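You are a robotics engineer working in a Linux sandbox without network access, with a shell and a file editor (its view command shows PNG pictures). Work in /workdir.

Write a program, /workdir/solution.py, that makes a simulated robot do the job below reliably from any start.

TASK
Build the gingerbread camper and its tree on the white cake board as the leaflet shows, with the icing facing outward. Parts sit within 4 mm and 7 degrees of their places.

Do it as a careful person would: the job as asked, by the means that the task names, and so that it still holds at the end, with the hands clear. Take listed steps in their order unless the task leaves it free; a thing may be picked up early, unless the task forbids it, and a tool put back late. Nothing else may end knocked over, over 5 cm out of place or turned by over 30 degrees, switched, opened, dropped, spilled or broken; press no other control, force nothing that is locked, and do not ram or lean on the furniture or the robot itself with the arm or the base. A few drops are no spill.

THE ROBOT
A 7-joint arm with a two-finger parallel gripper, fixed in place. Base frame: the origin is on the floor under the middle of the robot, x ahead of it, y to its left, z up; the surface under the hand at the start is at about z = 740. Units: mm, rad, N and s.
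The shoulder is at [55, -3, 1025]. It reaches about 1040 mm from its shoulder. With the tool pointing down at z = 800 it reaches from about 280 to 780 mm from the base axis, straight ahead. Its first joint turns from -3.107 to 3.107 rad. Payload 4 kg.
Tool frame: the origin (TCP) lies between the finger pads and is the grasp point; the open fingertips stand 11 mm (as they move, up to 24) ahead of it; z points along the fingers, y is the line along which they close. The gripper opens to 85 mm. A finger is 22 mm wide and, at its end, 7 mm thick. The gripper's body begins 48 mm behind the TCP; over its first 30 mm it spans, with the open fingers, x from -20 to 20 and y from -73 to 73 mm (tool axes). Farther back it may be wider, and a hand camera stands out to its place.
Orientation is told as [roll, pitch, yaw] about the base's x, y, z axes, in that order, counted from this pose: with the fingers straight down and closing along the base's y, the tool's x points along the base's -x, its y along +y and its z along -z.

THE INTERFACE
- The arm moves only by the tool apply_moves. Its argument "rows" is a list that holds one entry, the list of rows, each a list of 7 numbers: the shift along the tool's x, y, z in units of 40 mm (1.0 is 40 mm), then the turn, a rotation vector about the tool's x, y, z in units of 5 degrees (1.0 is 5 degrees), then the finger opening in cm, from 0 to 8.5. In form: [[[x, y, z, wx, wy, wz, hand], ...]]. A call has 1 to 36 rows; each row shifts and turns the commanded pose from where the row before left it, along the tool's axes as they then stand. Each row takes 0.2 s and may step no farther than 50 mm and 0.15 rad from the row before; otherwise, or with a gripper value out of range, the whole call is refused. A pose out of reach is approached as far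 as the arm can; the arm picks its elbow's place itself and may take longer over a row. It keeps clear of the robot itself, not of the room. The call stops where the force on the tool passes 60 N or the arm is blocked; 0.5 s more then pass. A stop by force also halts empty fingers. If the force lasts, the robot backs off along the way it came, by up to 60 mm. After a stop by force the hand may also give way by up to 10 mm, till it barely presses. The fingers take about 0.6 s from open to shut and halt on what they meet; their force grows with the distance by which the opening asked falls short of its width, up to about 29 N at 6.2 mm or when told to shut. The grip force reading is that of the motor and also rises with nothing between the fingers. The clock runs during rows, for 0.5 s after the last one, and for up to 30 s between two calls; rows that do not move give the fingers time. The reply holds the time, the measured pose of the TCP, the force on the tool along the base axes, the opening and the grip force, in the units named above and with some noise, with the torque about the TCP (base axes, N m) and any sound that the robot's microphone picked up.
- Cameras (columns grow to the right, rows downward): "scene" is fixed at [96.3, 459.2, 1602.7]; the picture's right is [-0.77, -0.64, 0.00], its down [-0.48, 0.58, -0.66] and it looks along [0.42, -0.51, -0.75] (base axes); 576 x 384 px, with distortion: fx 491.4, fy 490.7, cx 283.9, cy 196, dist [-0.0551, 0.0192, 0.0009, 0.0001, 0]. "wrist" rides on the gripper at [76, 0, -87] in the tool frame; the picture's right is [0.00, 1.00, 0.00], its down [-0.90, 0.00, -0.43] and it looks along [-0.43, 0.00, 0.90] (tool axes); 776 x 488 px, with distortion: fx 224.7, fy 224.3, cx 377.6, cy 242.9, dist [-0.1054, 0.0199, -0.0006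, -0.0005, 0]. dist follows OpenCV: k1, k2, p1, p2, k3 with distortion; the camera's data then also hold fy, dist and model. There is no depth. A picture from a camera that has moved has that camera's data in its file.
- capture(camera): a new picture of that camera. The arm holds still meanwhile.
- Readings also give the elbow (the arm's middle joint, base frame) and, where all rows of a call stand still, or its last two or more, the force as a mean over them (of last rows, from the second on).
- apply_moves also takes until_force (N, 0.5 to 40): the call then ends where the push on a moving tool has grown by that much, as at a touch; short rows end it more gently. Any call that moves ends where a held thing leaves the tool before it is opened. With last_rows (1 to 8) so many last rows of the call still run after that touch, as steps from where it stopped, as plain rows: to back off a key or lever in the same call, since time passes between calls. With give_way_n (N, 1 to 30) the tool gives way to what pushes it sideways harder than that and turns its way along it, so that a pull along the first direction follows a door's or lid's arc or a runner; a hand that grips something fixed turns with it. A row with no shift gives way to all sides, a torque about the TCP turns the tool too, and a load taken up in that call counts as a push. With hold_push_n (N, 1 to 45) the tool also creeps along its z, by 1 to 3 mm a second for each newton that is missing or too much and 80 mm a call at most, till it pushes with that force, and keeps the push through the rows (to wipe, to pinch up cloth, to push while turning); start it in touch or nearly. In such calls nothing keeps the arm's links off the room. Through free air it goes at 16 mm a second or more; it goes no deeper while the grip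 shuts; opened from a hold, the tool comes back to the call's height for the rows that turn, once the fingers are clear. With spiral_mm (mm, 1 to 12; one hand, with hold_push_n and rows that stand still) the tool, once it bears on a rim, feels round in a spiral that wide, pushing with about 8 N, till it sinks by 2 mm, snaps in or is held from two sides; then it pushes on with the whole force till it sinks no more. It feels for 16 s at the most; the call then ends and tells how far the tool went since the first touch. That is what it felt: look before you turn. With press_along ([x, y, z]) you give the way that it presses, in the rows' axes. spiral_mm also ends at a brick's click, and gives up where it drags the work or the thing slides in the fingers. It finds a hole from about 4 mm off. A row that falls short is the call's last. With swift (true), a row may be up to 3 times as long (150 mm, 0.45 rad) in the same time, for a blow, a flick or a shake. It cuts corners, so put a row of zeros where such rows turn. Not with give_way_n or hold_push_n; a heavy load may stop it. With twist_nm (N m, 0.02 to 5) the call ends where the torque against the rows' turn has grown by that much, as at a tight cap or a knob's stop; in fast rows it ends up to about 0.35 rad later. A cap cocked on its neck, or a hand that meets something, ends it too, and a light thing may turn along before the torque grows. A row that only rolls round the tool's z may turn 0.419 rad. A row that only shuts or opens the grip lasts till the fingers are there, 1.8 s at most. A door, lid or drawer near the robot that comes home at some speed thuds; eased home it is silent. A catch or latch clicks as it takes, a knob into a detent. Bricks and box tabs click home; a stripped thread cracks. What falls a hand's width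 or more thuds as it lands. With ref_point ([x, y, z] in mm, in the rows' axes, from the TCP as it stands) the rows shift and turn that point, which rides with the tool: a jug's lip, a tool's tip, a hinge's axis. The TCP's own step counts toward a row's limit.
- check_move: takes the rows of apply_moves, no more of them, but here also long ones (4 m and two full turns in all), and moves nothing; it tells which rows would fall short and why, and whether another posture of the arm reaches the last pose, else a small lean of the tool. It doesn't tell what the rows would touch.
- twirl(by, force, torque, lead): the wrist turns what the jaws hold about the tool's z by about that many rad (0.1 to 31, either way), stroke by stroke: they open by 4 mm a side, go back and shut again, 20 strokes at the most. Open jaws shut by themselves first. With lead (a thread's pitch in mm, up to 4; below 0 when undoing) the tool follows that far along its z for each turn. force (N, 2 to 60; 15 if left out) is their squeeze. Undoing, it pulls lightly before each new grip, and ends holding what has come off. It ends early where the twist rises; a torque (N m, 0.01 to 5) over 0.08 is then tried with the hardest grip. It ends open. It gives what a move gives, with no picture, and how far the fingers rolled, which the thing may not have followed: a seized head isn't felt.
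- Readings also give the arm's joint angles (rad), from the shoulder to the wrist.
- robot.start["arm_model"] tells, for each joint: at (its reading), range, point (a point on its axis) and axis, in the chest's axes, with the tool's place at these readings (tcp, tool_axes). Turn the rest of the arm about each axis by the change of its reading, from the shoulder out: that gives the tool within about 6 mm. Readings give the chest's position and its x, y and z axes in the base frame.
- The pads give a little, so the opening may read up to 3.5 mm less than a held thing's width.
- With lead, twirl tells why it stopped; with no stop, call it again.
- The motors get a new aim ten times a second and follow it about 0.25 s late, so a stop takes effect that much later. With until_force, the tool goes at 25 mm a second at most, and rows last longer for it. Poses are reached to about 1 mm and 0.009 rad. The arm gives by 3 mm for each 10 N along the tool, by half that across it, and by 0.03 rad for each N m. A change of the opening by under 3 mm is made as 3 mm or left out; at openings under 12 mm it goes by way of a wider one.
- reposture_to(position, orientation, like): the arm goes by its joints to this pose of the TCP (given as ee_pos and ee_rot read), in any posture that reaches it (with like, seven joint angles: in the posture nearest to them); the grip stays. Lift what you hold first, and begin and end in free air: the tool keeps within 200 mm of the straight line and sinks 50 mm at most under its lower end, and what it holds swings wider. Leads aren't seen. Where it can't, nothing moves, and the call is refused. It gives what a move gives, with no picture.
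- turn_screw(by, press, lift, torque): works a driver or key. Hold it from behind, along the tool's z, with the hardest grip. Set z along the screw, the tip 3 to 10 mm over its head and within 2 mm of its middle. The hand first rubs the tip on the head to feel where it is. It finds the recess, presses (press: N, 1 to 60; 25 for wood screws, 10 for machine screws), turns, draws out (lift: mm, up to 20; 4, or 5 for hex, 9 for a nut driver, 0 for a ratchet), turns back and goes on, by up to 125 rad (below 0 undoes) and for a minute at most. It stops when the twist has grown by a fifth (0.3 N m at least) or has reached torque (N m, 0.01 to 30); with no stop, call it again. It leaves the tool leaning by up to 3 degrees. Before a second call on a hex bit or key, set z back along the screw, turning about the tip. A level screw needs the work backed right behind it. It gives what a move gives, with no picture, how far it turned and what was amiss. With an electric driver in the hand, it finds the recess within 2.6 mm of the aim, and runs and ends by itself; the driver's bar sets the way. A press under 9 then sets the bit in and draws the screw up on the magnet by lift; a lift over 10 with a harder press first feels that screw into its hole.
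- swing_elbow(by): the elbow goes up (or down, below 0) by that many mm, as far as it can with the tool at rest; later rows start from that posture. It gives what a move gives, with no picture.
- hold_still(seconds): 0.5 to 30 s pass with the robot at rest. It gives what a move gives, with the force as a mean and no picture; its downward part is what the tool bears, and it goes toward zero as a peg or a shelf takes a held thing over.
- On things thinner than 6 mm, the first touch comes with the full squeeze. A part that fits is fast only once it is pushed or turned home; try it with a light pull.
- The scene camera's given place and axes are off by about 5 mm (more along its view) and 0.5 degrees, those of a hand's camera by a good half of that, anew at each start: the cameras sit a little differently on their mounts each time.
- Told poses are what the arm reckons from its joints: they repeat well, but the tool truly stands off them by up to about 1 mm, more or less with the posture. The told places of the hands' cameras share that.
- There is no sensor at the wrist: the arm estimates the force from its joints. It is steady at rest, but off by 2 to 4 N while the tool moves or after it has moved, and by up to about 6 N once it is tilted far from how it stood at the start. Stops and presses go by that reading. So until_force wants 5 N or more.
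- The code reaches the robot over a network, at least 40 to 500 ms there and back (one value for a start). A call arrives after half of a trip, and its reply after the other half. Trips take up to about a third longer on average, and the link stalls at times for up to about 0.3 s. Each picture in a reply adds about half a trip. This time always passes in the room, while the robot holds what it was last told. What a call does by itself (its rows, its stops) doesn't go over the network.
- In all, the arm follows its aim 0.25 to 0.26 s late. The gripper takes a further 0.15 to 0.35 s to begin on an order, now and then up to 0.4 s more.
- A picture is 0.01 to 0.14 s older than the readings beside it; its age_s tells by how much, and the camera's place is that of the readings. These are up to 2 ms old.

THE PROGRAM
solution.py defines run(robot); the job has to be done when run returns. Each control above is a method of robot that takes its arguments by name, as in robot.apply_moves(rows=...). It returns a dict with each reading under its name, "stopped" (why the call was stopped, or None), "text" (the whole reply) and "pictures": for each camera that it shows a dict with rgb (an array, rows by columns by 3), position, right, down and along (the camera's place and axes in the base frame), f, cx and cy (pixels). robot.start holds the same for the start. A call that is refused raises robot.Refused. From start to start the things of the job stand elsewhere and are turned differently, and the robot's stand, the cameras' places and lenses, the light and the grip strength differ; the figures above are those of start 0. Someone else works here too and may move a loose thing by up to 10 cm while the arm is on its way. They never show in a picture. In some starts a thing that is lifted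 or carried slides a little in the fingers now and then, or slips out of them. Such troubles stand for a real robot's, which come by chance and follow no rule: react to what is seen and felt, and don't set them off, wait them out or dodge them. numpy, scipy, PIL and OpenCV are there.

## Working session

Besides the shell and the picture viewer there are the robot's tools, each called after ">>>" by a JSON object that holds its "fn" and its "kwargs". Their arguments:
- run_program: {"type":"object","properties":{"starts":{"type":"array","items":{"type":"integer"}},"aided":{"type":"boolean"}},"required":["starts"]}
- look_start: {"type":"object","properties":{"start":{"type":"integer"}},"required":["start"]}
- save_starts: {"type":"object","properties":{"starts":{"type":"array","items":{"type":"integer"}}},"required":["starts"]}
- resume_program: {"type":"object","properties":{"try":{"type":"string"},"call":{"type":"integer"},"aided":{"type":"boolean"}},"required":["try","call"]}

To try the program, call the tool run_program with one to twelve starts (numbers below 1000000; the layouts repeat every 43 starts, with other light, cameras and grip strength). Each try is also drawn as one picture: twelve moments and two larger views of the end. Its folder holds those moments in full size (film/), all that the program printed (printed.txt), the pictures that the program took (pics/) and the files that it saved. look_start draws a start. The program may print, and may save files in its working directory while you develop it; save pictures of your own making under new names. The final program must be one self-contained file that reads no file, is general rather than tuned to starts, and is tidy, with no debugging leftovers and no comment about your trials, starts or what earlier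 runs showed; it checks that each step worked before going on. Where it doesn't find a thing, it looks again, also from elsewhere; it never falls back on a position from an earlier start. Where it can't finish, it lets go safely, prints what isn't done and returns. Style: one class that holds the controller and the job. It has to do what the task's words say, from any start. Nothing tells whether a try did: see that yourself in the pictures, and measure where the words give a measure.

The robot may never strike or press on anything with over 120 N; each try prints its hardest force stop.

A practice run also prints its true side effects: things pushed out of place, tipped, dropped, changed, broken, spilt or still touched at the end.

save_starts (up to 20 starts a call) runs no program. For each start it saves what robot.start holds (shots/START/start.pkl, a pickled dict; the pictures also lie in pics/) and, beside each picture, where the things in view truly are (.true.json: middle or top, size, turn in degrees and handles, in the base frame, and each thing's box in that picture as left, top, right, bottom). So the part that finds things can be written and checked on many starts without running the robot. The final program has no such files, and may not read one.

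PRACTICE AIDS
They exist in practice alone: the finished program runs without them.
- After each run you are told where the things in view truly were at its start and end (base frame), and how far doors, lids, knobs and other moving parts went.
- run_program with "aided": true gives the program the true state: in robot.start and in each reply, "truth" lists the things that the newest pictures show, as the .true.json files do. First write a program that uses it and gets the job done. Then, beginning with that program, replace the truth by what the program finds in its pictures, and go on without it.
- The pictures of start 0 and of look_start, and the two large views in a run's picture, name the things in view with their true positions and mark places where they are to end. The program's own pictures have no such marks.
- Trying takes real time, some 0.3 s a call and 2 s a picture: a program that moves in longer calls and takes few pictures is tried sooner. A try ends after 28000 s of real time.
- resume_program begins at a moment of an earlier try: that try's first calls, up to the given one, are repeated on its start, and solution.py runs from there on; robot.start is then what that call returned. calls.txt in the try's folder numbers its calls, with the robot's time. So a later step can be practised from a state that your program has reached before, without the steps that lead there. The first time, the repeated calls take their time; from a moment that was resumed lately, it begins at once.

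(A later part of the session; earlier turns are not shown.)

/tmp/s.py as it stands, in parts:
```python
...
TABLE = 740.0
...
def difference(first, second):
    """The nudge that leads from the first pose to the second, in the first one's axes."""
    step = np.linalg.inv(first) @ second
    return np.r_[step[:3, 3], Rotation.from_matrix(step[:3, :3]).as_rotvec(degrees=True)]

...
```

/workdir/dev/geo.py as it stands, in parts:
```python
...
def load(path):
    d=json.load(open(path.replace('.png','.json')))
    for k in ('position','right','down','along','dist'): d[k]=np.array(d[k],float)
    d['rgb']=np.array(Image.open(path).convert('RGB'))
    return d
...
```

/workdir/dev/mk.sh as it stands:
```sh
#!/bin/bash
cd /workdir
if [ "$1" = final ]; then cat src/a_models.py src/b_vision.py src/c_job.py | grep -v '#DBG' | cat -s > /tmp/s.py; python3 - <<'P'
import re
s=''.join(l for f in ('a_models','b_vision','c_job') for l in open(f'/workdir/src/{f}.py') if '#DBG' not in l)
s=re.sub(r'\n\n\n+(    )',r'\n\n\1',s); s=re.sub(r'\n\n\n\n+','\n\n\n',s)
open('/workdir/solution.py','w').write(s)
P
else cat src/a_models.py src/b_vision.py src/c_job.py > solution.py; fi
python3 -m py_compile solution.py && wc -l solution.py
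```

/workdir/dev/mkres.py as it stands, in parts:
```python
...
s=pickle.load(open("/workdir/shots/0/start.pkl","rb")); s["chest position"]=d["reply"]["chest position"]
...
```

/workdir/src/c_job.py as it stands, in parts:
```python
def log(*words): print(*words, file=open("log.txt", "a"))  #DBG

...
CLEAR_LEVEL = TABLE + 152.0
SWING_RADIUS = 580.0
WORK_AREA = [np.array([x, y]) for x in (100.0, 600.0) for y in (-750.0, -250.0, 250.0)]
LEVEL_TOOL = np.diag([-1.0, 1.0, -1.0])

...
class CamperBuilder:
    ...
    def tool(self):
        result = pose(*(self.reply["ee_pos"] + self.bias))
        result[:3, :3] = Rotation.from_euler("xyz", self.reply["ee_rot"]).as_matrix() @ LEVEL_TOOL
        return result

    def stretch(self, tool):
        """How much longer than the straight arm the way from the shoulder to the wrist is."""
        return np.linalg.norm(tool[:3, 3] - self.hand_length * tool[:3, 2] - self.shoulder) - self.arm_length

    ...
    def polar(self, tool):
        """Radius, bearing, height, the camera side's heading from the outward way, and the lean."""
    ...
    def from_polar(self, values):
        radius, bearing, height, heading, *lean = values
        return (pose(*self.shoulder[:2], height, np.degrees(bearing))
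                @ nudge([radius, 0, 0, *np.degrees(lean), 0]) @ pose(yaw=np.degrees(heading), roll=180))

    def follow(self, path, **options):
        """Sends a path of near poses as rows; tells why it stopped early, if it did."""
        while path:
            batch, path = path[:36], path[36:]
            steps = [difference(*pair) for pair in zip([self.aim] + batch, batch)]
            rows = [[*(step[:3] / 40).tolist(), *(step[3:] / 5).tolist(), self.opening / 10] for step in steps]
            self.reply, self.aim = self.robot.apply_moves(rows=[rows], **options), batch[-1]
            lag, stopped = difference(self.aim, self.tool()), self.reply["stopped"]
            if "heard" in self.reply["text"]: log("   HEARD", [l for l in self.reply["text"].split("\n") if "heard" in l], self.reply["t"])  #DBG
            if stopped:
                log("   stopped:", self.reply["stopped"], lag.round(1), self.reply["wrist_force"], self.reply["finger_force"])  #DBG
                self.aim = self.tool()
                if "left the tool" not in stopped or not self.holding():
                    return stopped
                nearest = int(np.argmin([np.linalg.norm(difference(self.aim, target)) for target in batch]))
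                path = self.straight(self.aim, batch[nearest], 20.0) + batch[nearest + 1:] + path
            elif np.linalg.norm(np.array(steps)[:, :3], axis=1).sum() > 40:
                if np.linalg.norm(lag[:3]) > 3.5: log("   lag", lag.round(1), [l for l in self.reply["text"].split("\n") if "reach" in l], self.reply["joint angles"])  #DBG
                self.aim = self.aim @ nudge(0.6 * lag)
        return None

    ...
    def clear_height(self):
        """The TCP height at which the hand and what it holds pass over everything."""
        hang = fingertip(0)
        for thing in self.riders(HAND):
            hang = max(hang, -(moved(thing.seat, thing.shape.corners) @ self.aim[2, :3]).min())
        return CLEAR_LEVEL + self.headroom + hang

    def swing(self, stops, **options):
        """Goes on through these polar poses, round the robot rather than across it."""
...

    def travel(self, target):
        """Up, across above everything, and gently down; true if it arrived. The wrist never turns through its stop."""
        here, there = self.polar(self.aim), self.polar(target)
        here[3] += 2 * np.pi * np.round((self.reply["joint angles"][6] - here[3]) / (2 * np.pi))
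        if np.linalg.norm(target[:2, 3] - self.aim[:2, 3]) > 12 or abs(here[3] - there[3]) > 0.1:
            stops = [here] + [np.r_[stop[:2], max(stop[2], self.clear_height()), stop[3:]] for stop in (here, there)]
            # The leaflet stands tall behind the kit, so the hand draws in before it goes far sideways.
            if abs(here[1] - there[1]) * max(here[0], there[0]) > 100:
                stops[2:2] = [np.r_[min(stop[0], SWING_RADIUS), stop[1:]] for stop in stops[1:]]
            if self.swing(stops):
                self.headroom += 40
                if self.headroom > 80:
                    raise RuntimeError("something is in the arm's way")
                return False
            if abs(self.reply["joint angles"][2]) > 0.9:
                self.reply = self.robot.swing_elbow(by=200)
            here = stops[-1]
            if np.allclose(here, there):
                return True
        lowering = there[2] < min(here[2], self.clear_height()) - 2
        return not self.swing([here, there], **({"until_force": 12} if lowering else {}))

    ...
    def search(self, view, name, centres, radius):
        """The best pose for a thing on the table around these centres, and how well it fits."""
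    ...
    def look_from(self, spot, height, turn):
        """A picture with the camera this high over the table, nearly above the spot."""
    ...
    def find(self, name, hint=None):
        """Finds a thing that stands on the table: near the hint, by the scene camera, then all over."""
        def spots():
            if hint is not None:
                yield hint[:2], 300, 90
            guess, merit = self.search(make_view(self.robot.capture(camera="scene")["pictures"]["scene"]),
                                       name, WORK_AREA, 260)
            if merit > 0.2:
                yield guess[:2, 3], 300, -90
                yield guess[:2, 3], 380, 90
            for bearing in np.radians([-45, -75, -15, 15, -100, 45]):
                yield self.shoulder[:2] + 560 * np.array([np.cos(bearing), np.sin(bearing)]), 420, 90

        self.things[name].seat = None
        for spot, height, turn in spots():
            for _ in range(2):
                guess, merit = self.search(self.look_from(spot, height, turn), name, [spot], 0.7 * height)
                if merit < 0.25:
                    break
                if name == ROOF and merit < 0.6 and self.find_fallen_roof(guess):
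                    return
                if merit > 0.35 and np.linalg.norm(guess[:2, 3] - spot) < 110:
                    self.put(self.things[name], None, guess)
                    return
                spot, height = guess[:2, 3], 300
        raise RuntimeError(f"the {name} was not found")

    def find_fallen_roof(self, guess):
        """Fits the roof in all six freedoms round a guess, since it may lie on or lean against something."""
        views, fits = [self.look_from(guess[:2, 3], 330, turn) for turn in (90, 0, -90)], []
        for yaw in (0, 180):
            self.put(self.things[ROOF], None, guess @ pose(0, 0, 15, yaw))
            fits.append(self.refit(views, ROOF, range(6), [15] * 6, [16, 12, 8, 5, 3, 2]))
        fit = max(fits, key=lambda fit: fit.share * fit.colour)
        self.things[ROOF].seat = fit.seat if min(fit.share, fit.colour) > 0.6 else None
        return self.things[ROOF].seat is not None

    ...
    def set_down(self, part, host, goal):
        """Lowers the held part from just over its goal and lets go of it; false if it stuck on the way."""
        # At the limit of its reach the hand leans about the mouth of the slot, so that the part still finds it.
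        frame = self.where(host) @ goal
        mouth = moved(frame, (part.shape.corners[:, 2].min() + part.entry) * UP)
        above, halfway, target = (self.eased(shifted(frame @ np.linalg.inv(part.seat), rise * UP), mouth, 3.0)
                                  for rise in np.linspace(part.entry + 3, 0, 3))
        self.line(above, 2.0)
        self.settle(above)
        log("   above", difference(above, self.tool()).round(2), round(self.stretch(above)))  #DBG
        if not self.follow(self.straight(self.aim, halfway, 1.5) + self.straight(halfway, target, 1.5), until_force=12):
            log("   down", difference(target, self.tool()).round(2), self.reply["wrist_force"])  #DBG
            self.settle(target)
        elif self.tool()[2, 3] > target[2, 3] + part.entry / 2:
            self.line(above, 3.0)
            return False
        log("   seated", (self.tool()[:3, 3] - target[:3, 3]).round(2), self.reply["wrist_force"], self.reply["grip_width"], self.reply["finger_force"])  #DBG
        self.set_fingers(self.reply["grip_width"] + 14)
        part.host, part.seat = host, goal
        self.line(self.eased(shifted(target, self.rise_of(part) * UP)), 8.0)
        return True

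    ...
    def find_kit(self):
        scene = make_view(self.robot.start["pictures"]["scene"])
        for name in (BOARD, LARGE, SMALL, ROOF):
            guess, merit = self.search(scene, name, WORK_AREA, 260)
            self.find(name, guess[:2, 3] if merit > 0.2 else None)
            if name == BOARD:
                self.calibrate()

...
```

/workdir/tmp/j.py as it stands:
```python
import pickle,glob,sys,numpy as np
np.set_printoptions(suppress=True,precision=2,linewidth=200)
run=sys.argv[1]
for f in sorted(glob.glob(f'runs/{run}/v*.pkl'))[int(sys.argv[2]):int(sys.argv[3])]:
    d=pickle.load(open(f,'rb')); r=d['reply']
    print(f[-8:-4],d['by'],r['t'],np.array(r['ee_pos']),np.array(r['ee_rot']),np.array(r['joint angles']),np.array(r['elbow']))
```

```bash
cd /workdir && cat > tmp/j2.py <<'E'
import pickle,glob,sys,numpy as np,re
np.set_printoptions(suppress=True,precision=2,linewidth=200)
for run in sorted(glob.glob('runs/0[4-9]*')):
    J=[];B=[]
    for f in sorted(glob.glob(run+'/v*.pkl')):
        try: d=pickle.load(open(f,'rb'))
        except Exception: continue
        J.append(d['reply']['joint angles']);B.append((f[-8:-4],d.get('by'),np.round(d['reply']['ee_rot'],2).tolist()))
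    if not J: continue
    J=np.array(J); k=np.argmin(J[:,5]); m=np.argmax(np.abs(J[:,4]))
    if J[k,5]<0.55 or abs(J[m,4])>1.2 or np.abs(J[:,6]).max()>2.95: print(run[5:],'minj6',J[k],B[k][:2],'maxj5',J[m],B[m][:2],'j7',np.abs(J[:,6]).max())
E
time python tmp/j2.py; python tmp/j.py 055_start113 50 62
```

```text
041_start56 minj6 [-0.05  0.72  0.56  2.19  0.62 -0.44 -0.84] ('v060', 'carry') maxj5 [-1.67  0.86 -0.84  1.49  1.16  1.14  1.39] ('v171', 'survey') j7 2.307
041_start57 minj6 [-0.8   0.41  0.1   1.97  0.35  0.53 -0.96] ('v055', 'carry') maxj5 [-1.61  0.8  -0.25  1.56  0.87  0.72  1.54] ('v073', 'survey') j7 2.375
041_start58 minj6 [-1.29  0.61  0.14  2.02 -0.17  0.52  0.63] ('v012', 'reach_for') maxj5 [-0.98  1.13  0.1   0.42 -0.57  1.07 -2.  ] ('v071', 'survey') j7 2.265
041_start61 minj6 [-0.67  0.67 -0.14  1.98  0.34  0.   -0.17] ('v056', 'carry') maxj5 [-1.28  0.69 -0.65  1.57  0.98  0.99  1.53] ('v073', 'survey') j7 2.34
041_start62 minj6 [-1.4   0.47 -0.2   2.11  0.2  -0.07 -0.02] ('v055', 'carry') maxj5 [-1.43  0.56 -0.62  1.81  0.96  0.89  1.43] ('v077', 'survey') j7 2.423
041_start90 minj6 [-0.15  0.56 -0.08  2.05  0.08  0.54  0.16] ('v023', 'carry') maxj5 [ 0.11  0.86 -0.47  1.36  0.42  1.02  1.14] ('v027', 'reach_for') j7 2.208
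042_start89 minj6 [-1.37  0.73  0.31  1.7   0.3   0.49  1.95] ('v127', 'survey') maxj5 [-1.44  0.85  0.77  1.68 -1.26  0.98 -1.27] ('v060', 'survey') j7 1.953
043_start58 minj6 [-0.79  0.6   0.55  2.24 -0.13  0.33 -1.24] ('v021', 'reach_for') maxj5 [-1.25  0.5   0.58  2.2  -1.2   0.71 -0.98] ('v009', 'look_round') j7 1.758
044_start58 minj6 [-1.    0.52  0.41  2.24  0.75  0.24  1.42] ('v068', 'look_round') maxj5 [-1.23  0.51  0.64  2.38 -1.42  0.7  -0.69] ('v050', 'look_round') j7 2.588
045_start100 minj6 [-0.74  0.4   0.16  1.99  0.34  0.5  -0.95] ('v055', 'carry') maxj5 [-1.1   0.61 -0.45  1.63  0.83  1.01  1.33] ('v062', 'look_round') j7 2.349
045_start101 minj6 [-1.45  0.54 -0.04  2.15  0.03  0.44 -0.06] ('v073', 'reach_for') maxj5 [-1.03  0.54 -0.68  1.85  0.94  1.02  1.15] ('v067', 'look_round') j7 2.271
045_start92 minj6 [-1.    0.51 -0.21  1.9  -0.05  0.24  0.28] ('v055', 'carry') maxj5 [-0.77  0.68 -0.45  1.51  0.83  1.05  1.37] ('v080', 'look_round') j7 2.253
045_start99 minj6 [-0.34  0.67  0.17  2.15  0.16 -0.31 -0.26] ('v062', 'carry') maxj5 [-0.96  0.62  0.47  1.61 -0.83  1.04 -1.34] ('v088', 'look_round') j7 2.279
047_start104 minj6 [-0.64  0.67 -0.11  1.98  0.6  -0.02 -0.44] ('v056', 'carry') maxj5 [-0.96  0.67  0.47  1.5  -0.83  1.07 -1.38] ('v073', 'look_round') j7 2.41
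047_start105 minj6 [-1.42  0.48 -0.23  2.1   0.1  -0.08  0.08] ('v055', 'carry') maxj5 [-1.42  0.63 -0.69  1.71  0.96  1.09  1.2 ] ('v080', 'look_round') j7 2.285
047_start129 minj6 [-0.27  0.55  0.15  2.07 -0.15  0.53 -1.35] ('v023', 'carry') maxj5 [-0.2   0.45  0.49  1.91 -0.83  0.94 -1.2 ] ('v075', 'look_round') j7 2.246
047_start135 minj6 [-1.16  0.54 -0.44  1.9   0.45  0.26 -0.18] ('v056', 'carry') maxj5 [-0.97  0.79 -0.84  1.5   1.08  1.24  1.23] ('v081', 'look_round') j7 2.398
049_start138 minj6 [-1.03  0.56 -0.18  2.05  0.17  0.55  0.15] ('v022', 'carry') maxj5 [-0.63  0.41  0.57  1.99 -0.86  0.93 -1.15] ('v083', 'look_round') j7 2.196
049_start142 minj6 [-0.37  0.68  0.12  2.18  0.03 -0.37 -0.15] ('v056', 'carry') maxj5 [-1.31  0.91  0.65  1.45 -1.13  0.97 -1.45] ('v093', 'look_round') j7 2.433
049_start143 minj6 [-0.66  0.41  0.28  1.98  0.2   0.49 -0.81] ('v055', 'carry') maxj5 [-0.81  0.42  0.54  1.97 -0.84  0.92 -1.17] ('v083', 'look_round') j7 2.334
049_start144 minj6 [-1.38  0.54  0.06  2.15 -0.07  0.45  0.03] ('v068', 'reach_for') maxj5 [-0.95  0.51 -0.55  1.85  0.87  0.97  1.2 ] ('v062', 'look_round') j7 2.377
049_start147 minj6 [-0.59  0.69 -0.02  2.11  0.33 -0.31 -0.17] ('v061', 'carry') maxj5 [-1.2   0.73 -0.61  1.47  0.93  1.15  1.32] ('v075', 'look_round') j7 2.423
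049_start148 minj6 [ 0.12  0.45  0.38  2.09 -1.44 -0.54  0.75] ('v071', 'carry') maxj5 [-0.12  0.42  0.09  2.05  1.62  0.61 -2.25] ('v067', 'carry') j7 2.414
051_start148 minj6 [ 0.13  0.92  0.43  2.16 -0.79 -0.64 -0.19] ('v007', 'carry') maxj5 [ 0.35  0.65  0.74  2.13 -1.07 -0.32  0.24] ('v005', 'carry') j7 1.363
053_start23 minj6 [-1.31  0.55 -0.24  1.87 -0.2   0.09  0.41] ('v054', 'carry') maxj5 [-0.59  1.18 -0.75  0.38  0.69  1.62  0.92] ('v031', 'reach_for') j7 2.423
054_start148 minj6 [-1.39  0.47 -0.2   2.1   0.17 -0.07 -0.01] ('v055', 'carry') maxj5 [-1.45  0.65 -0.74  1.7   0.99  1.11  1.18] ('v080', 'look_round') j7 2.41
054_start23 minj6 [-1.32  0.59 -0.26  1.89 -0.16  0.02  0.4 ] ('v058', 'carry') maxj5 [-1.03  0.66  0.34  1.5  -0.75  1.03 -1.43] ('v077', 'look_round') j7 2.419
054_start63 minj6 [-0.25  0.67  0.12  1.95 -0.11  0.02 -0.05] ('v056', 'carry') maxj5 [-1.24  0.81  0.75  1.76 -1.26  0.94 -1.22] ('v108', 'look_round') j7 2.283
054_start65 minj6 [-0.28  0.77  0.22  1.69 -0.33  0.21  0.11] ('v058', 'carry') maxj5 [-0.73  0.57  0.73  1.8  -0.95  1.08 -1.16] ('v093', 'look_round') j7 2.269
054_start66 minj6 [-1.34  0.59 -0.28  1.9  -0.1  -0.    0.34] ('v060', 'carry') maxj5 [-1.01  1.27 -0.74  0.35  0.83  0.81  1.45] ('v001', 'find') j7 2.342
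054_start70 minj6 [ 0.04  0.61  0.67  2.21  0.48 -0.65 -0.65] ('v054', 'carry') maxj5 [-1.09  0.74 -0.52  1.41  0.87  1.12  1.39] ('v090', 'look_round') j7 2.388
055_start101 minj6 [-1.3   0.54  0.15  2.16 -0.17  0.46  0.14] ('v077', 'reach_for') maxj5 [-0.89  0.49 -0.46  1.85  0.83  0.93  1.23] ('v071', 'look_round') j7 2.274
055_start108 minj6 [-0.57  0.84 -0.27  1.97 -0.55 -0.55  0.5 ] ('v063', 'carry') maxj5 [-0.15  0.46  0.32  1.9  -0.97 -0.02  0.77] ('v061', 'carry') j7 2.265
055_start109 minj6 [-1.32  0.59 -0.26  1.91  0.37 -0.01 -0.13] ('v058', 'carry') maxj5 [-1.22  0.73 -0.64  1.49  0.96  1.15  1.31] ('v074', 'look_round') j7 2.389
055_start113 minj6 [-0.52  0.89 -0.09  2.2  -0.01 -0.92  0.09] ('v058', 'carry') maxj5 [-1.18  0.78 -0.68  1.41  0.98  1.19  1.33] ('v090', 'look_round') j7 2.475
055_start20 minj6 [-0.25  0.67  0.12  1.96 -0.28  0.01  0.13] ('v056', 'carry') maxj5 [-0.54  0.62  0.88  1.79 -1.02  1.16 -1.11] ('v073', 'look_round') j7 2.473
055_start68 minj6 [-1.15  0.56 -0.3   2.08  0.32  0.54 -0.01] ('v015', 'carry') maxj5 [-0.65  0.46  0.77  1.98 -0.93  1.01 -1.08] ('v083', 'look_round') j7 2.358
055_start71 minj6 [-0.35  0.7   0.14  1.9  -0.04  0.02 -0.12] ('v058', 'carry') maxj5 [-0.92  0.52  0.47  1.79 -0.83  0.97 -1.26] ('v093', 'look_round') j7 2.267
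055_start74 minj6 [-0.66  0.54  0.31  2.12 -0.31  0.53 -1.03] ('v015', 'carry') maxj5 [-0.54  0.53  0.91  1.95 -1.    1.09 -1.04] ('v065', 'look_round') j7 2.375
059_start156 minj6 [-0.35  1.38  2.02  1.2   1.59 -2.05 -3.06] ('v065', 'carry') maxj5 [-0.57  0.41 -0.16  2.14  3.07  0.37 -3.01] ('v056', 'carry') j7 3.061
059_start176 minj6 [-0.23  0.57 -0.19  2.05  0.21  0.54  0.03] ('v026', 'carry') maxj5 [-0.17  0.42  0.45  1.95 -0.81  0.91 -1.21] ('v083', 'look_round') j7 2.25
059_start191 minj6 [-1.42  0.47 -0.23  2.11  0.19 -0.07 -0.01] ('v055', 'carry') maxj5 [-1.48  0.67 -0.81  1.7   1.03  1.15  1.15] ('v080', 'look_round') j7 2.271
v051 reach_for 377.1 [ 314.9 -828.3  806.6] [0.   0.94 1.07] [-0.83  1.5   1.07  0.5  -0.21  0.85 -1.21] [ 338.9 -315.1 1048. ]
v052 reach_for 384.1 [ 315.1 -828.9  771.7] [-0.    0.94  1.07] [-0.84  1.56  1.07  0.47 -0.21  0.84 -1.26] [ 334.8 -318.  1023.9]
v053 pick 390.9 [ 314.5 -828.2  789.8] [-0.    0.94  1.07] [-0.83  1.52  1.06  0.5  -0.2   0.84 -1.24] [ 337.9 -315.2 1037.9]
v054 carry 399.2 [ 605.  -252.6  924.8] [-0.    0.93  2.72] [-0.05  0.56  0.54  2.16  0.49 -0.53 -0.6 ] [ 286.   -18.1 1380. ]
v055 recheck 406.7 [ 587.6 -312.   954. ] [ 0.  0. -2.] [-0.69  0.84 -0.39  0.93  0.29  1.42  1.51] [ 295.9 -202.9 1307.9]
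v056 carry 411.4 [ 601.8 -252.   980.1] [0.01 0.98 2.73] [-0.53  0.41 -0.11  2.14 -0.07 -0.38  0.11] [ 200.   -88.2 1412. ]
v057 carry 419.1 [ 601.7 -251.9  825.7] [0.01 0.98 2.72] [-0.52  0.83 -0.1   2.21 -0.02 -0.88  0.09] [ 327.  -158.2 1309.1]
v058 carry 421.5 [ 602.4 -252.4  804.4] [-0.    0.98  2.71] [-0.52  0.89 -0.09  2.2  -0.01 -0.92  0.09] [ 339.9 -166.  1291.1]
v059 inspect 431.6 [ 601.9 -252.5  828.1] [0.01 0.97 2.73] [-0.53  0.81 -0.11  2.21 -0.01 -0.85  0.1 ] [ 321.  -159.9 1314. ]
v060 reach_for 436.8 [ 613.5 -257.6  916. ] [-0.    0.   -1.99] [-0.62  0.87 -0.45  1.01  0.35  1.33  1.39] [ 315.  -191.8 1299.1]
v061 reach_for 441.7 [ 613.  -257.5  830.1] [-0.   -0.   -1.99] [-0.63  0.95 -0.42  1.13  0.37  1.13  1.36] [ 333.1 -205.  1271. ]
v062 reach_for 445.9 [ 611.7 -257.   793.7] [-0.   -0.   -1.99] [-0.62  0.99 -0.4   1.17  0.39  1.05  1.34] [ 341.9 -210.  1256.9]
real	0m24.937s
user	0m3.455s
sys	0m3.799s
```

```bash
cd /workdir && ls runs/059_start156 | grep -v pkl; awk '$0 ~ /capture/ {n++} n>=58 && n<=63' runs/059_start156/calls.txt | cut -c1-150; cat dev/mkres.py
```

```text
calls.txt
film
film.png
log.txt
pics
printed.txt
solution.py
225 400.5 s capture
226 401.6 s apply_moves
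227 402.4 s apply_moves
228 404.9 s apply_moves
229 405.7 s apply_moves
230 406.9 s apply_moves
231 408.7 s apply_moves
232 408.8 s capture
233 414.2 s apply_moves
234 414.3 s capture
235 419.6 s apply_moves
236 419.7 s capture
237 421.5 s apply_moves
238 423.1 s apply_moves
239 423.9 s apply_moves
240 424.8 s apply_moves
241 425.6 s apply_moves
242 425.7 s capture
243 427.0 s apply_moves
244 428.2 s apply_moves
245 429.4 s apply_moves
246 432.0 s apply_moves
247 432.1 s capture
248 439.3 s apply_moves
249 440.4 s swing_elbow
250 441.2 s apply_moves
"""dev only: solution.py that resumes from dump N of a run; prints the call number"""
import sys,pickle,base64,subprocess,re,glob
run,n=sys.argv[1],int(sys.argv[2]); extra=open(sys.argv[3]).read() if len(sys.argv)>3 else ''
subprocess.run(['/workdir/dev/mk.sh'])
d=pickle.load(open(f'/workdir/runs/{run}/v{n:03d}.pkl','rb'))
s=pickle.load(open("/workdir/shots/0/start.pkl","rb")); s["chest position"]=d["reply"]["chest position"]
L=open(f'/workdir/runs/{run}/log.txt').read().split('\n'); step=None
for l in L:
    if l.startswith('STEP'): step=' '.join(l.split()[1:-1])
    if re.match(rf'\s+v{n} ',l): break
blob=base64.b64encode(pickle.dumps(dict(state=d['state'],correction=d['correction'],bias=d.get('bias',0*d['correction'][0,:3]),reply=d['reply'],step=step,start={k:s[k] for k in ('arm_model','chest position')}))).decode()
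open('/workdir/solution.py','a').write(f'''

def run(robot):
    import pickle, base64
    d = pickle.loads(base64.b64decode("{blob}"))
    b = CamperBuilder(SimpleNamespace(start={{**d["reply"], **d["start"]}}))
    b.robot, b.correction, b.bias = robot, d["correction"], d["bias"]
    b.aim = b.tool()
    for k, (h, s) in d["state"].items(): b.things[k].host, b.things[k].seat = h, s
    names = [p.name for p in b.parts]
    todo = b.parts[names.index(d["step"]):]
    for p in b.parts: p.done = p not in todo
    b.parts = todo
    b.find_kit = lambda: None
'''+''.join('    '+l+'\n' for l in extra.split('\n'))+'''
    b.build()
''')
caps=[l.split()[0] for l in open(f'/workdir/runs/{run}/calls.txt') if 'capture' in l]
print('step',step,'call',caps[n-1],'(if no scene pictures were taken)',len(caps),len(glob.glob(f'/workdir/runs/{run}/v*.pkl')))
```

```bash
cd /workdir && cat > solution.py <<'E'
import numpy as np
def show(tag,r): print(tag,r['t'],r['ee_pos'],r['ee_rot'],r['joint angles'],r['stopped'],'|',r['text'][:400].replace('\n',' / '))
def run(robot):
    show('start',robot.start)
    r=robot.start
    for k in range(2):
        try:
            j=list(r['joint angles'])
            like=[-0.4,0.5,0,1.7,0,1.0,0.0]
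            r=robot.reposture_to(position=[500,-220,1050],orientation=[0,0,2.7],like=like)
            show('rep',r); break
        except robot.Refused as e:
            print('refused',e)
            r=robot.apply_moves(rows=[[[0.5,0,-0.35,0,0,0,4]]*8]); show('up',r)
E
```

```text
(no output)
```

>>> {"fn": "resume_program", "kwargs": {"try": "059_start156", "call": 234}}

```text
start 156: the program ran to its end; ended at 426 s after 1 calls; force stops 0; side effects: none; picture: runs/060_start156/film.png
truly, at the start (base frame, mm): slotted cake board middle [446.0, -541.0, 751.0], turned -38.0 degrees; door side cookie middle [593.0, -185.0, 801.0], turned -164.0 degrees; window side cookie middle [613.0, -258.0, 801.0], turned 16.0 degrees; end wall cookie middle [680.0, -317.0, 793.0], turned -164.0 degrees; chocolate wheel cookie middle [199.0, -623.0, 771.0], turned -131.0 degrees; end wall cookie middle [587.0, -343.0, 793.0], turned -164.0 degrees; chocolate wheel cookie middle [139.0, -692.0, 771.0], turned -131.0 degrees; roof cookie middle [310.0, -838.0, 751.0], turned 61.0 degrees; red gumdrop middle [99.0, -670.0, 772.0], turned -131.0 degrees; green gumdrop middle [171.0, -586.0, 772.0], turned -131.0 degrees; yellow gumdrop middle [135.0, -628.0, 772.0], turned -131.0 degrees; forked tree cookie middle [241.0, -659.0, 792.0], turned -131.0 degrees; pointed tree cookie middle [180.0, -728.0, 796.0], turned -131.0 degrees; large cookie holder middle [613.0, -258.0, 751.0], turned -164.0 degrees; small cookie holder middle [176.0, -664.0, 751.0], turned -131.0 degrees
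truly, at the end (base frame, mm): slotted cake board middle [446.0, -541.0, 751.0], turned -38.0 degrees; door side cookie middle [393.0, -547.0, 801.0], turned -38.0 degrees; window side cookie middle [439.0, -489.0, 801.0], turned 142.0 degrees; end wall cookie middle [465.0, -556.0, 793.0], turned 52.0 degrees; chocolate wheel cookie middle [432.0, -464.0, 771.0], turned 142.0 degrees; end wall cookie middle [368.0, -479.0, 793.0], turned -128.0 degrees; chocolate wheel cookie middle [367.0, -545.0, 771.0], turned 142.0 degrees; roof cookie middle [612.0, -257.0, 773.0], turned 156.0 degrees; red gumdrop middle [99.0, -670.0, 772.0], turned -131.0 degrees; green gumdrop middle [171.0, -586.0, 772.0], turned -131.0 degrees; yellow gumdrop middle [135.0, -628.0, 772.0], turned -131.0 degrees; forked tree cookie middle [241.0, -659.0, 792.0], turned -131.0 degrees; pointed tree cookie middle [180.0, -728.0, 796.0], turned -131.0 degrees; large cookie holder middle [613.0, -258.0, 751.0], turned -164.0 degrees; camping bowl middle [781.0, -131.0, 764.0], turned -135.0 degrees
start 414.3 [612.4, -256.5, 917.4] [0.0, 0.0, -1.991] [-0.202, 0.85, 0.539, 1.044, 2.735, -1.344, -1.316] None | taken
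rep 425.6 [499.5, -219.6, 1049.3] [0.003, -0.002, 2.703] [-0.419, 0.442, 0.073, 1.276, -0.028, 1.426, 0.051] None | t: 425.6 / ee_pos: [499.5, -219.6, 1049.3] / ee_rot: [0.003, -0.002, 2.703] / wrist_force: [0.0, 0.8, -0.2] / ft_torque: [-0.09, -0.08, 0.01] / grip_width: 48.8 / finger_force: 0.0 / joint angles: [-0.419, 0.442, 0.073, 1.276, -0.028, 1.426, 0.051] / elbow: [222.8, -78.2, 1404.9] / chest position: [-0.0, 0.1, 1024.8] / chest axes: [[1.0, 0.0, 0.0], [0.0, 1.0, 0.0], [0.0, 0.0, 1.0]]
```

View /workdir/runs/060_start156/film.png

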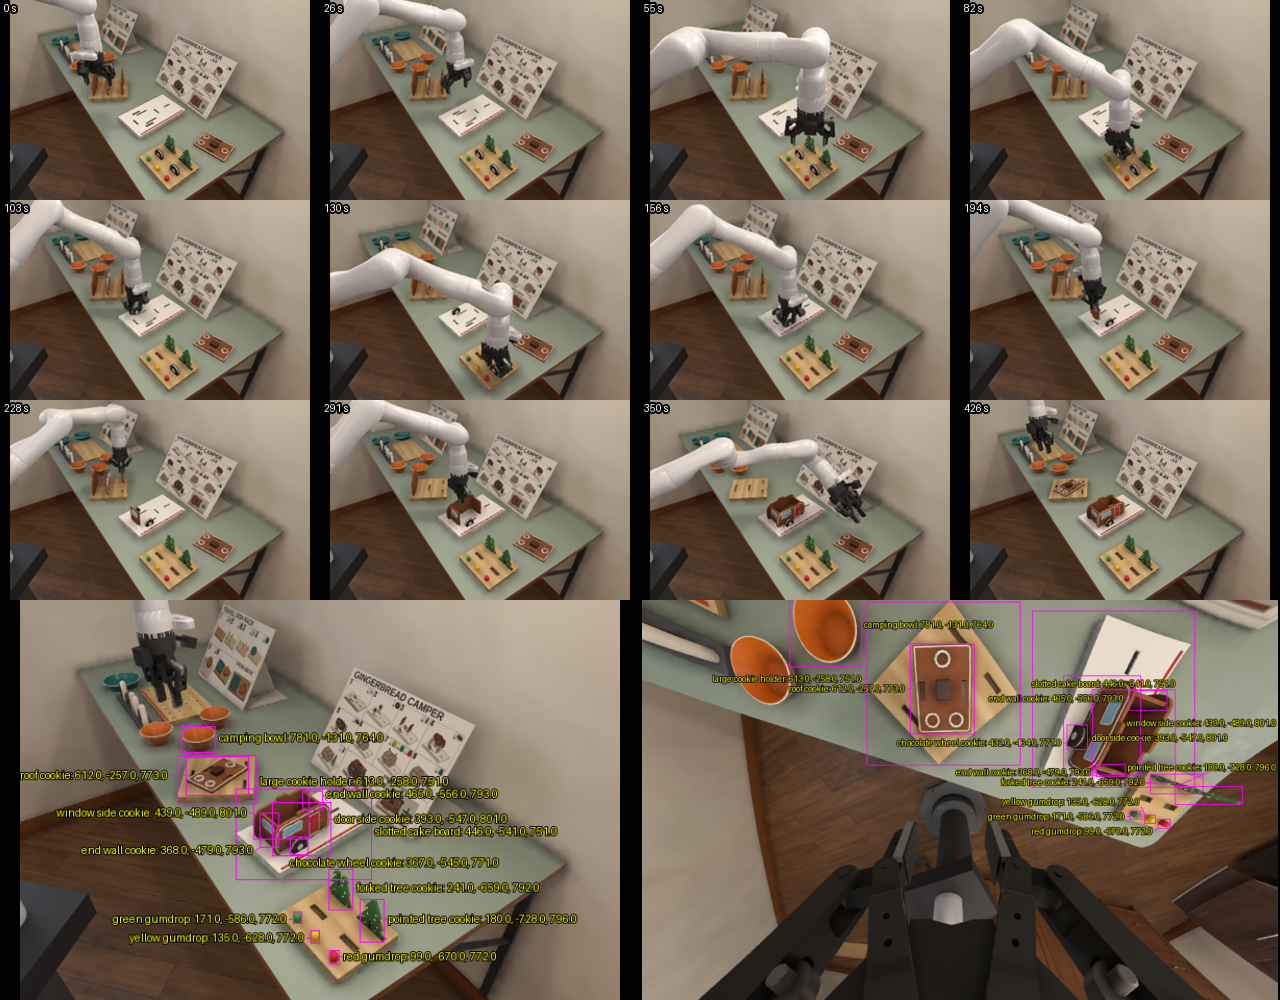

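```bash
cd /workdir && grep -h ' lag ' runs/04[5-9]*/log.txt runs/05*/log.txt | grep -v xxx | python -c "
import sys,re,numpy as np
R=[]
for l in sys.stdin:
    v=np.array(re.search(r'\[(.*?)\]',l).group(1).split(),float); R.append((np.linalg.norm(v[:3]),np.linalg.norm(v[3:]),l[:200].strip()))
R.sort(reverse=True); print(len(R))
for r in R[:25]: print(round(r[0],1),round(r[1],1),r[2])
"; grep -c ' lag ' runs/05*/log.txt | grep -v ':0'; grep -h 'above \[' runs/05*/log.txt | python -c "
import sys,re,numpy as np
R=[]
for l in sys.stdin:
    v=np.array(re.search(r'\[(.*?)\]',l).group(1).split(),float); R.append((np.linalg.norm(v[:3]),np.linalg.norm(v[3:]),l[:200].strip()))
R.sort(reverse=True); print(len(R)); print(*R[:6],sep='\n'); R.sort(key=lambda r:-r[1]); print(*R[:6],sep='\n')
"; grep -h 'aside \[' runs/05*/log.txt | python -c "
import sys,re,numpy as np
R=[]
for l in sys.stdin:
    v=np.array(re.search(r'\[(.*?)\]',l).group(1).split(),float); R.append((np.linalg.norm(v[:3]),np.linalg.norm(v[3:]),l[:200].strip()))
R.sort(reverse=True); print(len(R)); print(*R[:6],sep='\n'); R.sort(key=lambda r:-r[1]); print(*R[:6],sep='\n')
"
```

```text
20
150.2 70.8 lag [-105.4   86.   -63.7    2.6    1.5  -70.7] ['out of reach, approached as far as the arm can: row 2 (row 2: joint 6, 7 at its end (1 is at the shoulder); short by 4.0 mm and 0.035 rad)'] [-0.33
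140.0 65.8 lag [-110.4   59.9  -61.8    1.1    0.4  -65.8] ['out of reach, approached as far as the arm can: row 1 (row 1: joint 6, 7 at its end (1 is at the shoulder); short by 4.0 mm and 0.035 rad)'] [-0.35
139.9 65.0 lag [-109.2   65.2  -58.2    2.4    1.5  -64.9] ['out of reach, approached as far as the arm can: row 1 (row 1: joint 7 at its end (1 is at the shoulder); short by 4.0 mm and 0.035 rad)'] [-0.333,
137.7 63.8 lag [-109.1   62.1  -56.5    2.3    1.6  -63.7] ['out of reach, approached as far as the arm can: row 1 (row 1: joint 7 at its end (1 is at the shoulder); short by 4.0 mm and 0.035 rad)'] [-0.333,
136.0 63.0 lag [-107.5   57.   -60.8    1.1    0.3  -63. ] ['out of reach, approached as far as the arm can: row 1 (row 1: joint 6, 7 at its end (1 is at the shoulder); short by 4.0 mm and 0.035 rad)'] [-0.35
108.0 49.1 lag [-90.7  34.  -47.7   0.8   0.3 -49.1] ['out of reach, approached as far as the arm can: row 1 (row 1: joint 6, 7 at its end (1 is at the shoulder); short by 4.0 mm and 0.035 rad)'] [-0.351, 1.3
99.2 39.2 lag [ 94.  -31.8  -0.8  -1.5  -0.5 -39.2] [] [-0.482, 1.096, 1.419, 0.895, 2.025, -1.73, -0.457]
92.4 41.4 lag [-76.9  32.  -40.1   0.2   0.5 -41.4] ['out of reach, approached as far as the arm can: row 1 (row 1: joint 6, 7 at its end (1 is at the shoulder); short by 13.0 mm and 0.105 rad)'] [-0.347, 1.
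90.7 40.9 lag [-74.9  32.2 -39.7   0.7   0.2 -40.9] ['out of reach, approached as far as the arm can: row 2 (row 2: joint 6, 7 at its end (1 is at the shoulder); short by 3.0 mm and 0.017 rad)'] [-0.353, 1.3
85.5 42.1 lag [-78.5  30.9 -14.2   0.4   0.2 -42.1] ['out of reach, approached as far as the arm can: row 1 (row 1: joint 7 at its end (1 is at the shoulder); short by 13.0 mm and 0.105 rad)'] [-0.328, 1.349
84.5 42.1 lag [-78.7  30.9   0.1   0.4   0.2 -42.1] ['out of reach, approached as far as the arm can: row 29 (row 29: joint 6, 7 at its end (1 is at the shoulder); short by 10.0 mm and 0.105 rad)'] [-0.344,
84.2 41.4 lag [-78.   31.2  -5.4   0.2   0.5 -41.4] ['out of reach, approached as far as the arm can: row 2 (row 2: joint 6, 7 at its end (1 is at the shoulder); short by 12.0 mm and 0.105 rad)'] [-0.347, 1.
44.8 15.6 lag [ 44.8   1.1   0.1  -0.7  -0.2 -15.6] [] [-0.82, 0.991, 0.579, 0.616, 2.665, -1.602, -1.107]
15.6 29.8 lag [ -8.8  12.9  -0.2  -0.3   0.  -29.8] ['out of reach, approached as far as the arm can: row 28 (row 28: joint 4, 6 at its end (1 is at the shoulder); short by 22.0 mm and 0.0 rad)'] [-1.042, 1.
12.9 74.6 lag [ 12.9  -0.8   0.3   0.4   0.5 -74.6] ['out of reach, approached as far as the arm can: row 20 (row 20: joint 7 at its end (1 is at the shoulder); short by 2.0 mm and 0.087 rad)'] [-0.543, 1.21
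11.0 4.4 lag [-7.8 -7.7 -0.3 -0.1 -0.3 -4.4] [] [-0.62, 0.653, 0.66, 0.93, 2.761, -1.658, -1.141]
9.7 2.4 lag [-3.4  9.1  0.8  0.1  0.5 -2.3] [] [-1.136, 0.719, 0.752, 0.838, 2.662, -1.723, -1.166]
4.8 0.5 lag [-2.5 -0.9  4.   0.3  0.4  0. ] [] [-1.775, 0.641, -0.042, 0.881, 0.019, 1.627, 1.672]
4.2 0.6 lag [-0.4 -3.9  1.5  0.1 -0.2 -0.6] [] [-0.133, 0.648, 0.548, 0.915, 2.826, -1.651, -1.264]
3.8 12.1 lag [ -2.9   2.5  -0.4  -0.1  -0.2 -12.1] [] [-0.785, 1.129, 1.281, 0.571, 2.051, -1.789, -0.965]
runs/059_start156/log.txt:19
69
(np.float64(89.48698955714177), np.float64(40.91540174555298), 'above [-74.24  32.51 -37.94   0.62   0.24 -40.91] -84')
(np.float64(1.7392814608337548), np.float64(0.3234192325759246), 'above [ 1.19 -0.31 -1.23  0.29 -0.06  0.13] -197')
(np.float64(1.19870763741623), np.float64(0.2709243436828813), 'above [ 0.63 -1.    0.2  -0.11 -0.17  0.18] -108')
(np.float64(1.1402192771568107), np.float64(0.3558089374931439), 'above [-0.61  0.64 -0.72 -0.16 -0.29  0.13] -198')
(np.float64(1.085080642164443), np.float64(0.38026306683663086), 'above [-0.25  0.5  -0.93 -0.11 -0.29  0.22] -204')
(np.float64(0.9805100713404223), np.float64(0.323882694814033), 'above [ 0.43  0.41 -0.78  0.06 -0.23 -0.22] -162')
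(np.float64(89.48698955714177), np.float64(40.91540174555298), 'above [-74.24  32.51 -37.94   0.62   0.24 -40.91] -84')
(np.float64(0.43737855457258074), np.float64(0.5957348403442593), 'above [-0.37 -0.12 -0.2  -0.29  0.52  0.02] -89')
(np.float64(0.3080584360149873), np.float64(0.5517245689653489), 'above [ 0.18  0.25 -0.   -0.52  0.12 -0.14] -116')
(np.float64(0.31368774282716244), np.float64(0.46335731352812376), 'above [ 0.22 -0.04 -0.22 -0.23  0.23 -0.33] -182')
(np.float64(0.6991423317179414), np.float64(0.4438468204234429), 'above [ 0.62 -0.12 -0.3  -0.    0.11  0.43] -55')
(np.float64(0.632771680782255), np.float64(0.43703546766824314), 'above [-0.48 -0.26 -0.32 -0.21 -0.38  0.05] -364')
328
(np.float64(1.5792086625902229), np.float64(0.36905284174491865), 'aside [-0.77  0.43  1.31  0.29  0.11  0.2 ]')
(np.float64(1.440659571168706), np.float64(0.23043437243605824), 'aside [-0.51  0.55  1.23 -0.11  0.11 -0.17]')
(np.float64(1.4307340773183532), np.float64(0.5852349955359812), 'aside [ 0.65  0.57 -1.14 -0.23  0.4  -0.36]')
(np.float64(1.4083678496756449), np.float64(0.3580502757993631), 'aside [-0.73  0.59 -1.05 -0.    0.29 -0.21]')
(np.float64(1.3613596145030893), np.float64(0.3116087290176576), 'aside [-0.62  0.17 -1.2  -0.29  0.11 -0.03]')
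(np.float64(1.2403225386970922), np.float64(0.27676705006196095), 'aside [ 0.62  0.44 -0.98  0.06  0.17 -0.21]')
(np.float64(0.6957010852370434), np.float64(0.6652067347825036), 'aside [ 0.3   0.54 -0.32  0.4  -0.4   0.35]')
(np.float64(1.0565036677645754), np.float64(0.6407807737440318), 'aside [ 0.11  0.15 -1.04 -0.63  0.11  0.04]')
(np.float64(0.2624880949681338), np.float64(0.6268971207462992), 'aside [ 0.    0.17  0.2  -0.11 -0.4  -0.47]')
(np.float64(0.4516635916254486), np.float64(0.6194352266379431), 'aside [-0.14  0.38  0.2  -0.4  -0.11  0.46]')
(np.float64(0.8220705565825843), np.float64(0.6146543744251723), 'aside [ 0.26  0.59  0.51 -0.57 -0.23  0.  ]')
(np.float64(1.4307340773183532), np.float64(0.5852349955359812), 'aside [ 0.65  0.57 -1.14 -0.23  0.4  -0.36]')
```

```bash
cd /workdir && grep -h 'search' runs/0[4-5]*/log.txt | awk '{print $2, $NF}' | python -c "
import sys,collections,numpy as np
D=collections.defaultdict(list)
for l in sys.stdin:
    a,b=l.split(); D[a].append(float(b))
for k,v in D.items(): print(k,len(v),np.histogram(v,[0,.15,.2,.25,.3,.35,.4,.5,.6,1.01])[0])
"; head -30 runs/059_start176/log.txt | cut -c1-160; for r in runs/0[45]*; do [ -f $r/log.txt ] && awk -v r=$r '/STEP/{exit} /search/{s=s" "$2":"$NF; n++} END{if(n>8)print r,s}' $r/log.txt; done
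```

```text
cake 169 [ 12   1   4   2   1   1   3  17 128]
large 149 [ 0  0  0  1  0  0 16 53 79]
small 148 [  0   0   0   0   0   0   1   5 142]
roof: 179 [15  6  5  7  0  8 30 24 84]
   search cake board: [506.2 -70.7 762.    0.    0.  -82.4] merit 0.81
   search cake board: [498.2 -78.7 762.    0.    0.  -81.8] merit 0.92
calibration [-0.83  2.19  1.27 -0.43  0.42  0.22  5.62  0.23 -0.06] [0.21 0.23 0.1  0.05 0.05 0.04 0.04 0.03 0.04] 0.995593220338983
   search large holder: [509.1 246.4 762.    0.    0.  -76.6] merit 0.53
   search large holder: [502.4 229.5 762.    0.    0.  -77. ] merit 0.62
   search small holder: [ 376.  -378.   762.     0.     0.   -85.4] merit 0.66
   search small holder: [ 373.2 -385.3  762.     0.     0.   -85.6] merit 0.76
   search roof: [778.1 -62.1 740.    0.    0.   96.6] merit 0.21
   search roof: [ 743.6 -119.4  740.    -0.    -0.  -105.6] merit 0.05
   search roof: [795.4 -68.2 740.    0.    0.   99.6] merit 0.22
   search roof: [ 810.2  142.2  740.    -0.    -0.  -170.1] merit 0.06
   search roof: [ 937.5 -286.4  740.    -0.    -0.   -96.9] merit 0.06
   search roof: [ 562.  -352.6  740.     0.     0.     2.3] merit 0.71
   search roof: [ 562.3 -353.1  740.     0.     0.     2.3] merit 0.77
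STEP first wheel 93.1
   plan first wheel: cost 0.2 cake board heading 90 pitch 0 lean 0 goal 1
   v14 fit small holder: [ 0.33  0.14 -0.02] +-[0.09 0.06 0.06] share 0.89 n 664 colour 0.83 area 22004 least 0.84
   v14 fit first wheel: [-0.05 -0.02] +-[0.26 0.14] share 0.90 n 121 colour 0.74 area 726 least 0.81
   v15 fit small holder: [ 0.11 -0.15 -0.01] +-[0.07 0.04 0.04] share 0.87 n 702 colour 0.83 area 41845 least 0.68
   v15 fit first wheel: [-0.01  0.  ] +-[0.14 0.09] share 0.97 n 166 colour 0.76 area 1737 least 0.92
   v16 fit first wheel: [-0.43  0.15] +-[0.12 0.09] share 0.89 n 142 colour 0.72 area 3679 least 0.82
   aside [ 0.05 -0.12  0.09  0.   -0.17 -0.13]
   grip asked 43.55 gap 44.0 force 2.3 [-0.6, -0.1, 1.8]
   closed 44.0 2.7 [-0.5, 0.1, 1.6] [ 0.14  0.41  0.09  0.   -0.17 -0.18]
   lifted 44.0 2.1 [-1.7, -1.3, -1.0]
   v17 fit cake board: [0.01 0.34 0.01] +-[0.13 0.1  0.07] share 1.00 n 425 colour 0.93 area 21273 least 1.00
   v18 fit cake board: [ 0.07 -0.25 -0.  ] +-[0.12 0.08 0.06] share 1.00 n 400 colour 0.90 area 35444 least 1.00
   v19 fit cake board: [-0.07  0.17 -0.01] +-[0.13 0.07 0.05] share 1.00 n 343 colour 0.85 area 40104 least 1.00
   above [ 0.27  0.1  -0.2   0.11 -0.11 -0.07] -244
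   down [ 0.3  -0.1  -0.9   0.11 -0.11 -0.07] [-1.0, -1.2, 1.2]
runs/041_start56  cake:0.22 cake:0.07 cake:0.26 cake:0.15 cake:0.09 cake:0.82 cake:0.54 large:0.65 large:0.62 small:0.64 small:0.78 roof::0.55 roof::0.75
runs/041_start90  cake:0.64 cake:0.94 large:0.50 large:0.65 small:0.62 small:0.80 roof::0.19 roof::0.04 roof::0.72 roof::0.76
runs/045_start91  cake:0.83 cake:0.54 large:0.58 large:0.66 small:0.67 small:0.75 roof::0.18 roof::0.15 roof::0.48 roof::0.77
runs/047_start129  cake:0.65 cake:0.94 large:0.49 large:0.60 small:0.61 small:0.78 roof::0.18 roof::0.12 roof::0.73 roof::0.76
runs/047_start135  cake:0.21 cake:0.25 cake:0.54 large:0.57 large:0.56 small:0.58 small:0.79 roof::0.37 roof::0.73
runs/054_start65  cake:0.83 cake:0.68 large:0.60 large:0.61 small:0.64 small:0.79 roof::0.10 roof::0.09 roof::0.11 roof::0.68 roof::0.77
runs/054_start66  cake:0.24 cake:0.08 cake:0.14 cake:0.81 cake:0.94 large:0.58 large:0.71 small:0.63 small:0.78 roof::0.48 roof::0.76
runs/059_start176  cake:0.81 cake:0.92 large:0.53 large:0.62 small:0.66 small:0.76 roof::0.21 roof::0.05 roof::0.22 roof::0.06 roof::0.06 roof::0.71 roof::0.77
```

```bash
cd /workdir && cp src/c_job.py dev/c_job_v6.py && python - <<'E'
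p='src/c_job.py'; s=open(p).read()
def rep(a,b):
    global s
    assert s.count(a)==1,(s.count(a),a); s=s.replace(a,b)
rep('''SWING_RADIUS = 580.0
''','''SWING_RADIUS = 580.0
FELL_SHORT = "fell short"
''')
rep('''            if "heard" in self.reply["text"]''','''            if not stopped and np.linalg.norm(lag.reshape(2, 3), axis=1).max() > 8:
                stopped = FELL_SHORT
            if "heard" in self.reply["text"]''')
rep('''log("   stopped:", self.reply["stopped"], lag.round(1), self.reply["wrist_force"], self.reply["finger_force"])''','''log("   stopped:", stopped, lag.round(1), self.reply["wrist_force"], self.reply["finger_force"], self.reply["joint angles"])''')
rep('''    def travel(self, target):
        """Up, across above everything, and gently down; true if it arrived. The wrist never turns through its stop."""
        here, there = self.polar(self.aim), self.polar(target)
        here[3] += 2 * np.pi * np.round((self.reply["joint angles"][6] - here[3]) / (2 * np.pi))
        if np.linalg.norm(target[:2, 3] - self.aim[:2, 3]) > 12 or abs(here[3] - there[3]) > 0.1:
''','''    def unwind(self):
        """Brings the arm back into its plain posture, high up and near the robot, where the hand can swing freely."""
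        here = self.polar(self.aim)
        log("   NOTE unwind", self.reply["joint angles"])  #DBG
        perch = np.array([450, here[1], TABLE + 360, here[3], 0, 0])
        self.swing([here, np.r_[here[:2], max(here[2], self.clear_height()), here[3:]], perch])
        target = self.from_polar(perch * (1, 1, 1, 0, 0, 0))
        with suppress(self.robot.Refused):
            self.reply = self.robot.reposture_to(
                position=target[:3, 3].tolist(), like=[float(here[1]), 0.3, 0, 1.3, 0, 1.5, 0],
                orientation=Rotation.from_matrix(target[:3, :3] @ LEVEL_TOOL).as_euler("xyz").tolist())
        log("   NOTE unwound", self.reply["joint angles"], self.reply["stopped"], self.reply["t"])  #DBG
        self.aim = self.tool()

    def travel(self, target):
        """Up, across above everything, and gently down; true if it arrived. The wrist never turns through its stop."""
        across = np.linalg.norm(target[:2, 3] - self.aim[:2, 3]) > 12
        # A hand that leans far outward can flip the wrist over, and its stop then lies in the way.
        if across and abs(self.reply["joint angles"][4]) > 1.75:
            self.unwind()
        here, there = self.polar(self.aim), self.polar(target)
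        here[3] += 2 * np.pi * np.round((self.reply["joint angles"][6] - here[3]) / (2 * np.pi))
        if across or abs(here[3] - there[3]) > 0.1:
''')
rep('''            if self.swing(stops):
                self.headroom += 40
                if self.headroom > 80:
                    raise RuntimeError("something is in the arm's way")
                return False
''','''            stopped = self.swing(stops)
            if stopped == FELL_SHORT:
                self.unwind()
            elif stopped:
                self.headroom += 40
                if self.headroom > 80:
                    raise RuntimeError("something is in the arm's way")
            if stopped:
                return False
''')
rep('''        log("   above", difference(above, self.tool()).round(2), round(self.stretch(above)))  #DBG
''','''        log("   above", difference(above, self.tool()).round(2), round(self.stretch(above)))  #DBG
        if np.abs(difference(above, self.tool())).max() > 3:
            return False
''')
rep('''        def spots():
            if hint is not None:
                yield hint[:2], 300, 90
''','''        def height_for(merit):
            """A weak match may be a picture on the leaflet, so the fingers then stay above the leaflet's top."""
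            return 300 if merit > 0.35 else 420

        def spots():
            if hint is not None:
                yield hint[:2], 300, 90
''')
rep('''                yield guess[:2, 3], 300, -90
                yield guess[:2, 3], 380, 90
''','''                yield guess[:2, 3], height_for(merit), -90
                yield guess[:2, 3], 400, 90
''')
rep('''                spot, height = guess[:2, 3], 300
''','''                spot, height = guess[:2, 3], height_for(merit)
''')
rep('''self.look_from(guess[:2, 3], 330, turn) for turn in (90, 0, -90)], []''','''self.look_from(guess[:2, 3], 375, turn) for turn in (90, 0, -90)], []''')
rep('''guess[:2, 3] if merit > 0.2 else None)''','''guess[:2, 3] if merit > 0.35 else None)''')
open(p,'w').write(s)
E
dev/mk.sh; python dev/mkres.py 059_start156 53; cat tmp/x8.py; awk '$0 ~ /capture/ {n++} n>=52 && n<=54' runs/059_start156/calls.txt; grep -n 'fallen\|roof.*+-.*\] share' runs/0[45]*/log.txt | grep -c xxxx; grep -l 'search roof' runs/*/log.txt | while read f; do awk -v f=$f '/STEP/{s=1} s&&/search roof/{n++} END{if(n)print f,n}' $f; done
```

```text
1456 solution.py
1456 solution.py
step roof call 214 (if no scene pictures were taken) 78 77
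b.parts = b.parts[:1]
b.review = lambda: None
209 365.0 s capture
210 366.5 s apply_moves
211 367.7 s apply_moves
212 369.0 s apply_moves
213 371.0 s apply_moves
214 371.1 s capture
215 379.2 s apply_moves
216 379.3 s capture
217 383.6 s apply_moves
0
runs/026_start18/log.txt 1
runs/026_start19/log.txt 1
runs/045_start101/log.txt 1
runs/045_start95/log.txt 8
runs/047_start132/log.txt 1
runs/049_start147/log.txt 1
runs/049_start148/log.txt 1
runs/055_start108/log.txt 1
```

```bash
cd /workdir && python dev/mkres.py 059_start156 50 tmp/x8.py
```

```text
1456 solution.py
step roof call 201 (if no scene pictures were taken) 78 77
```

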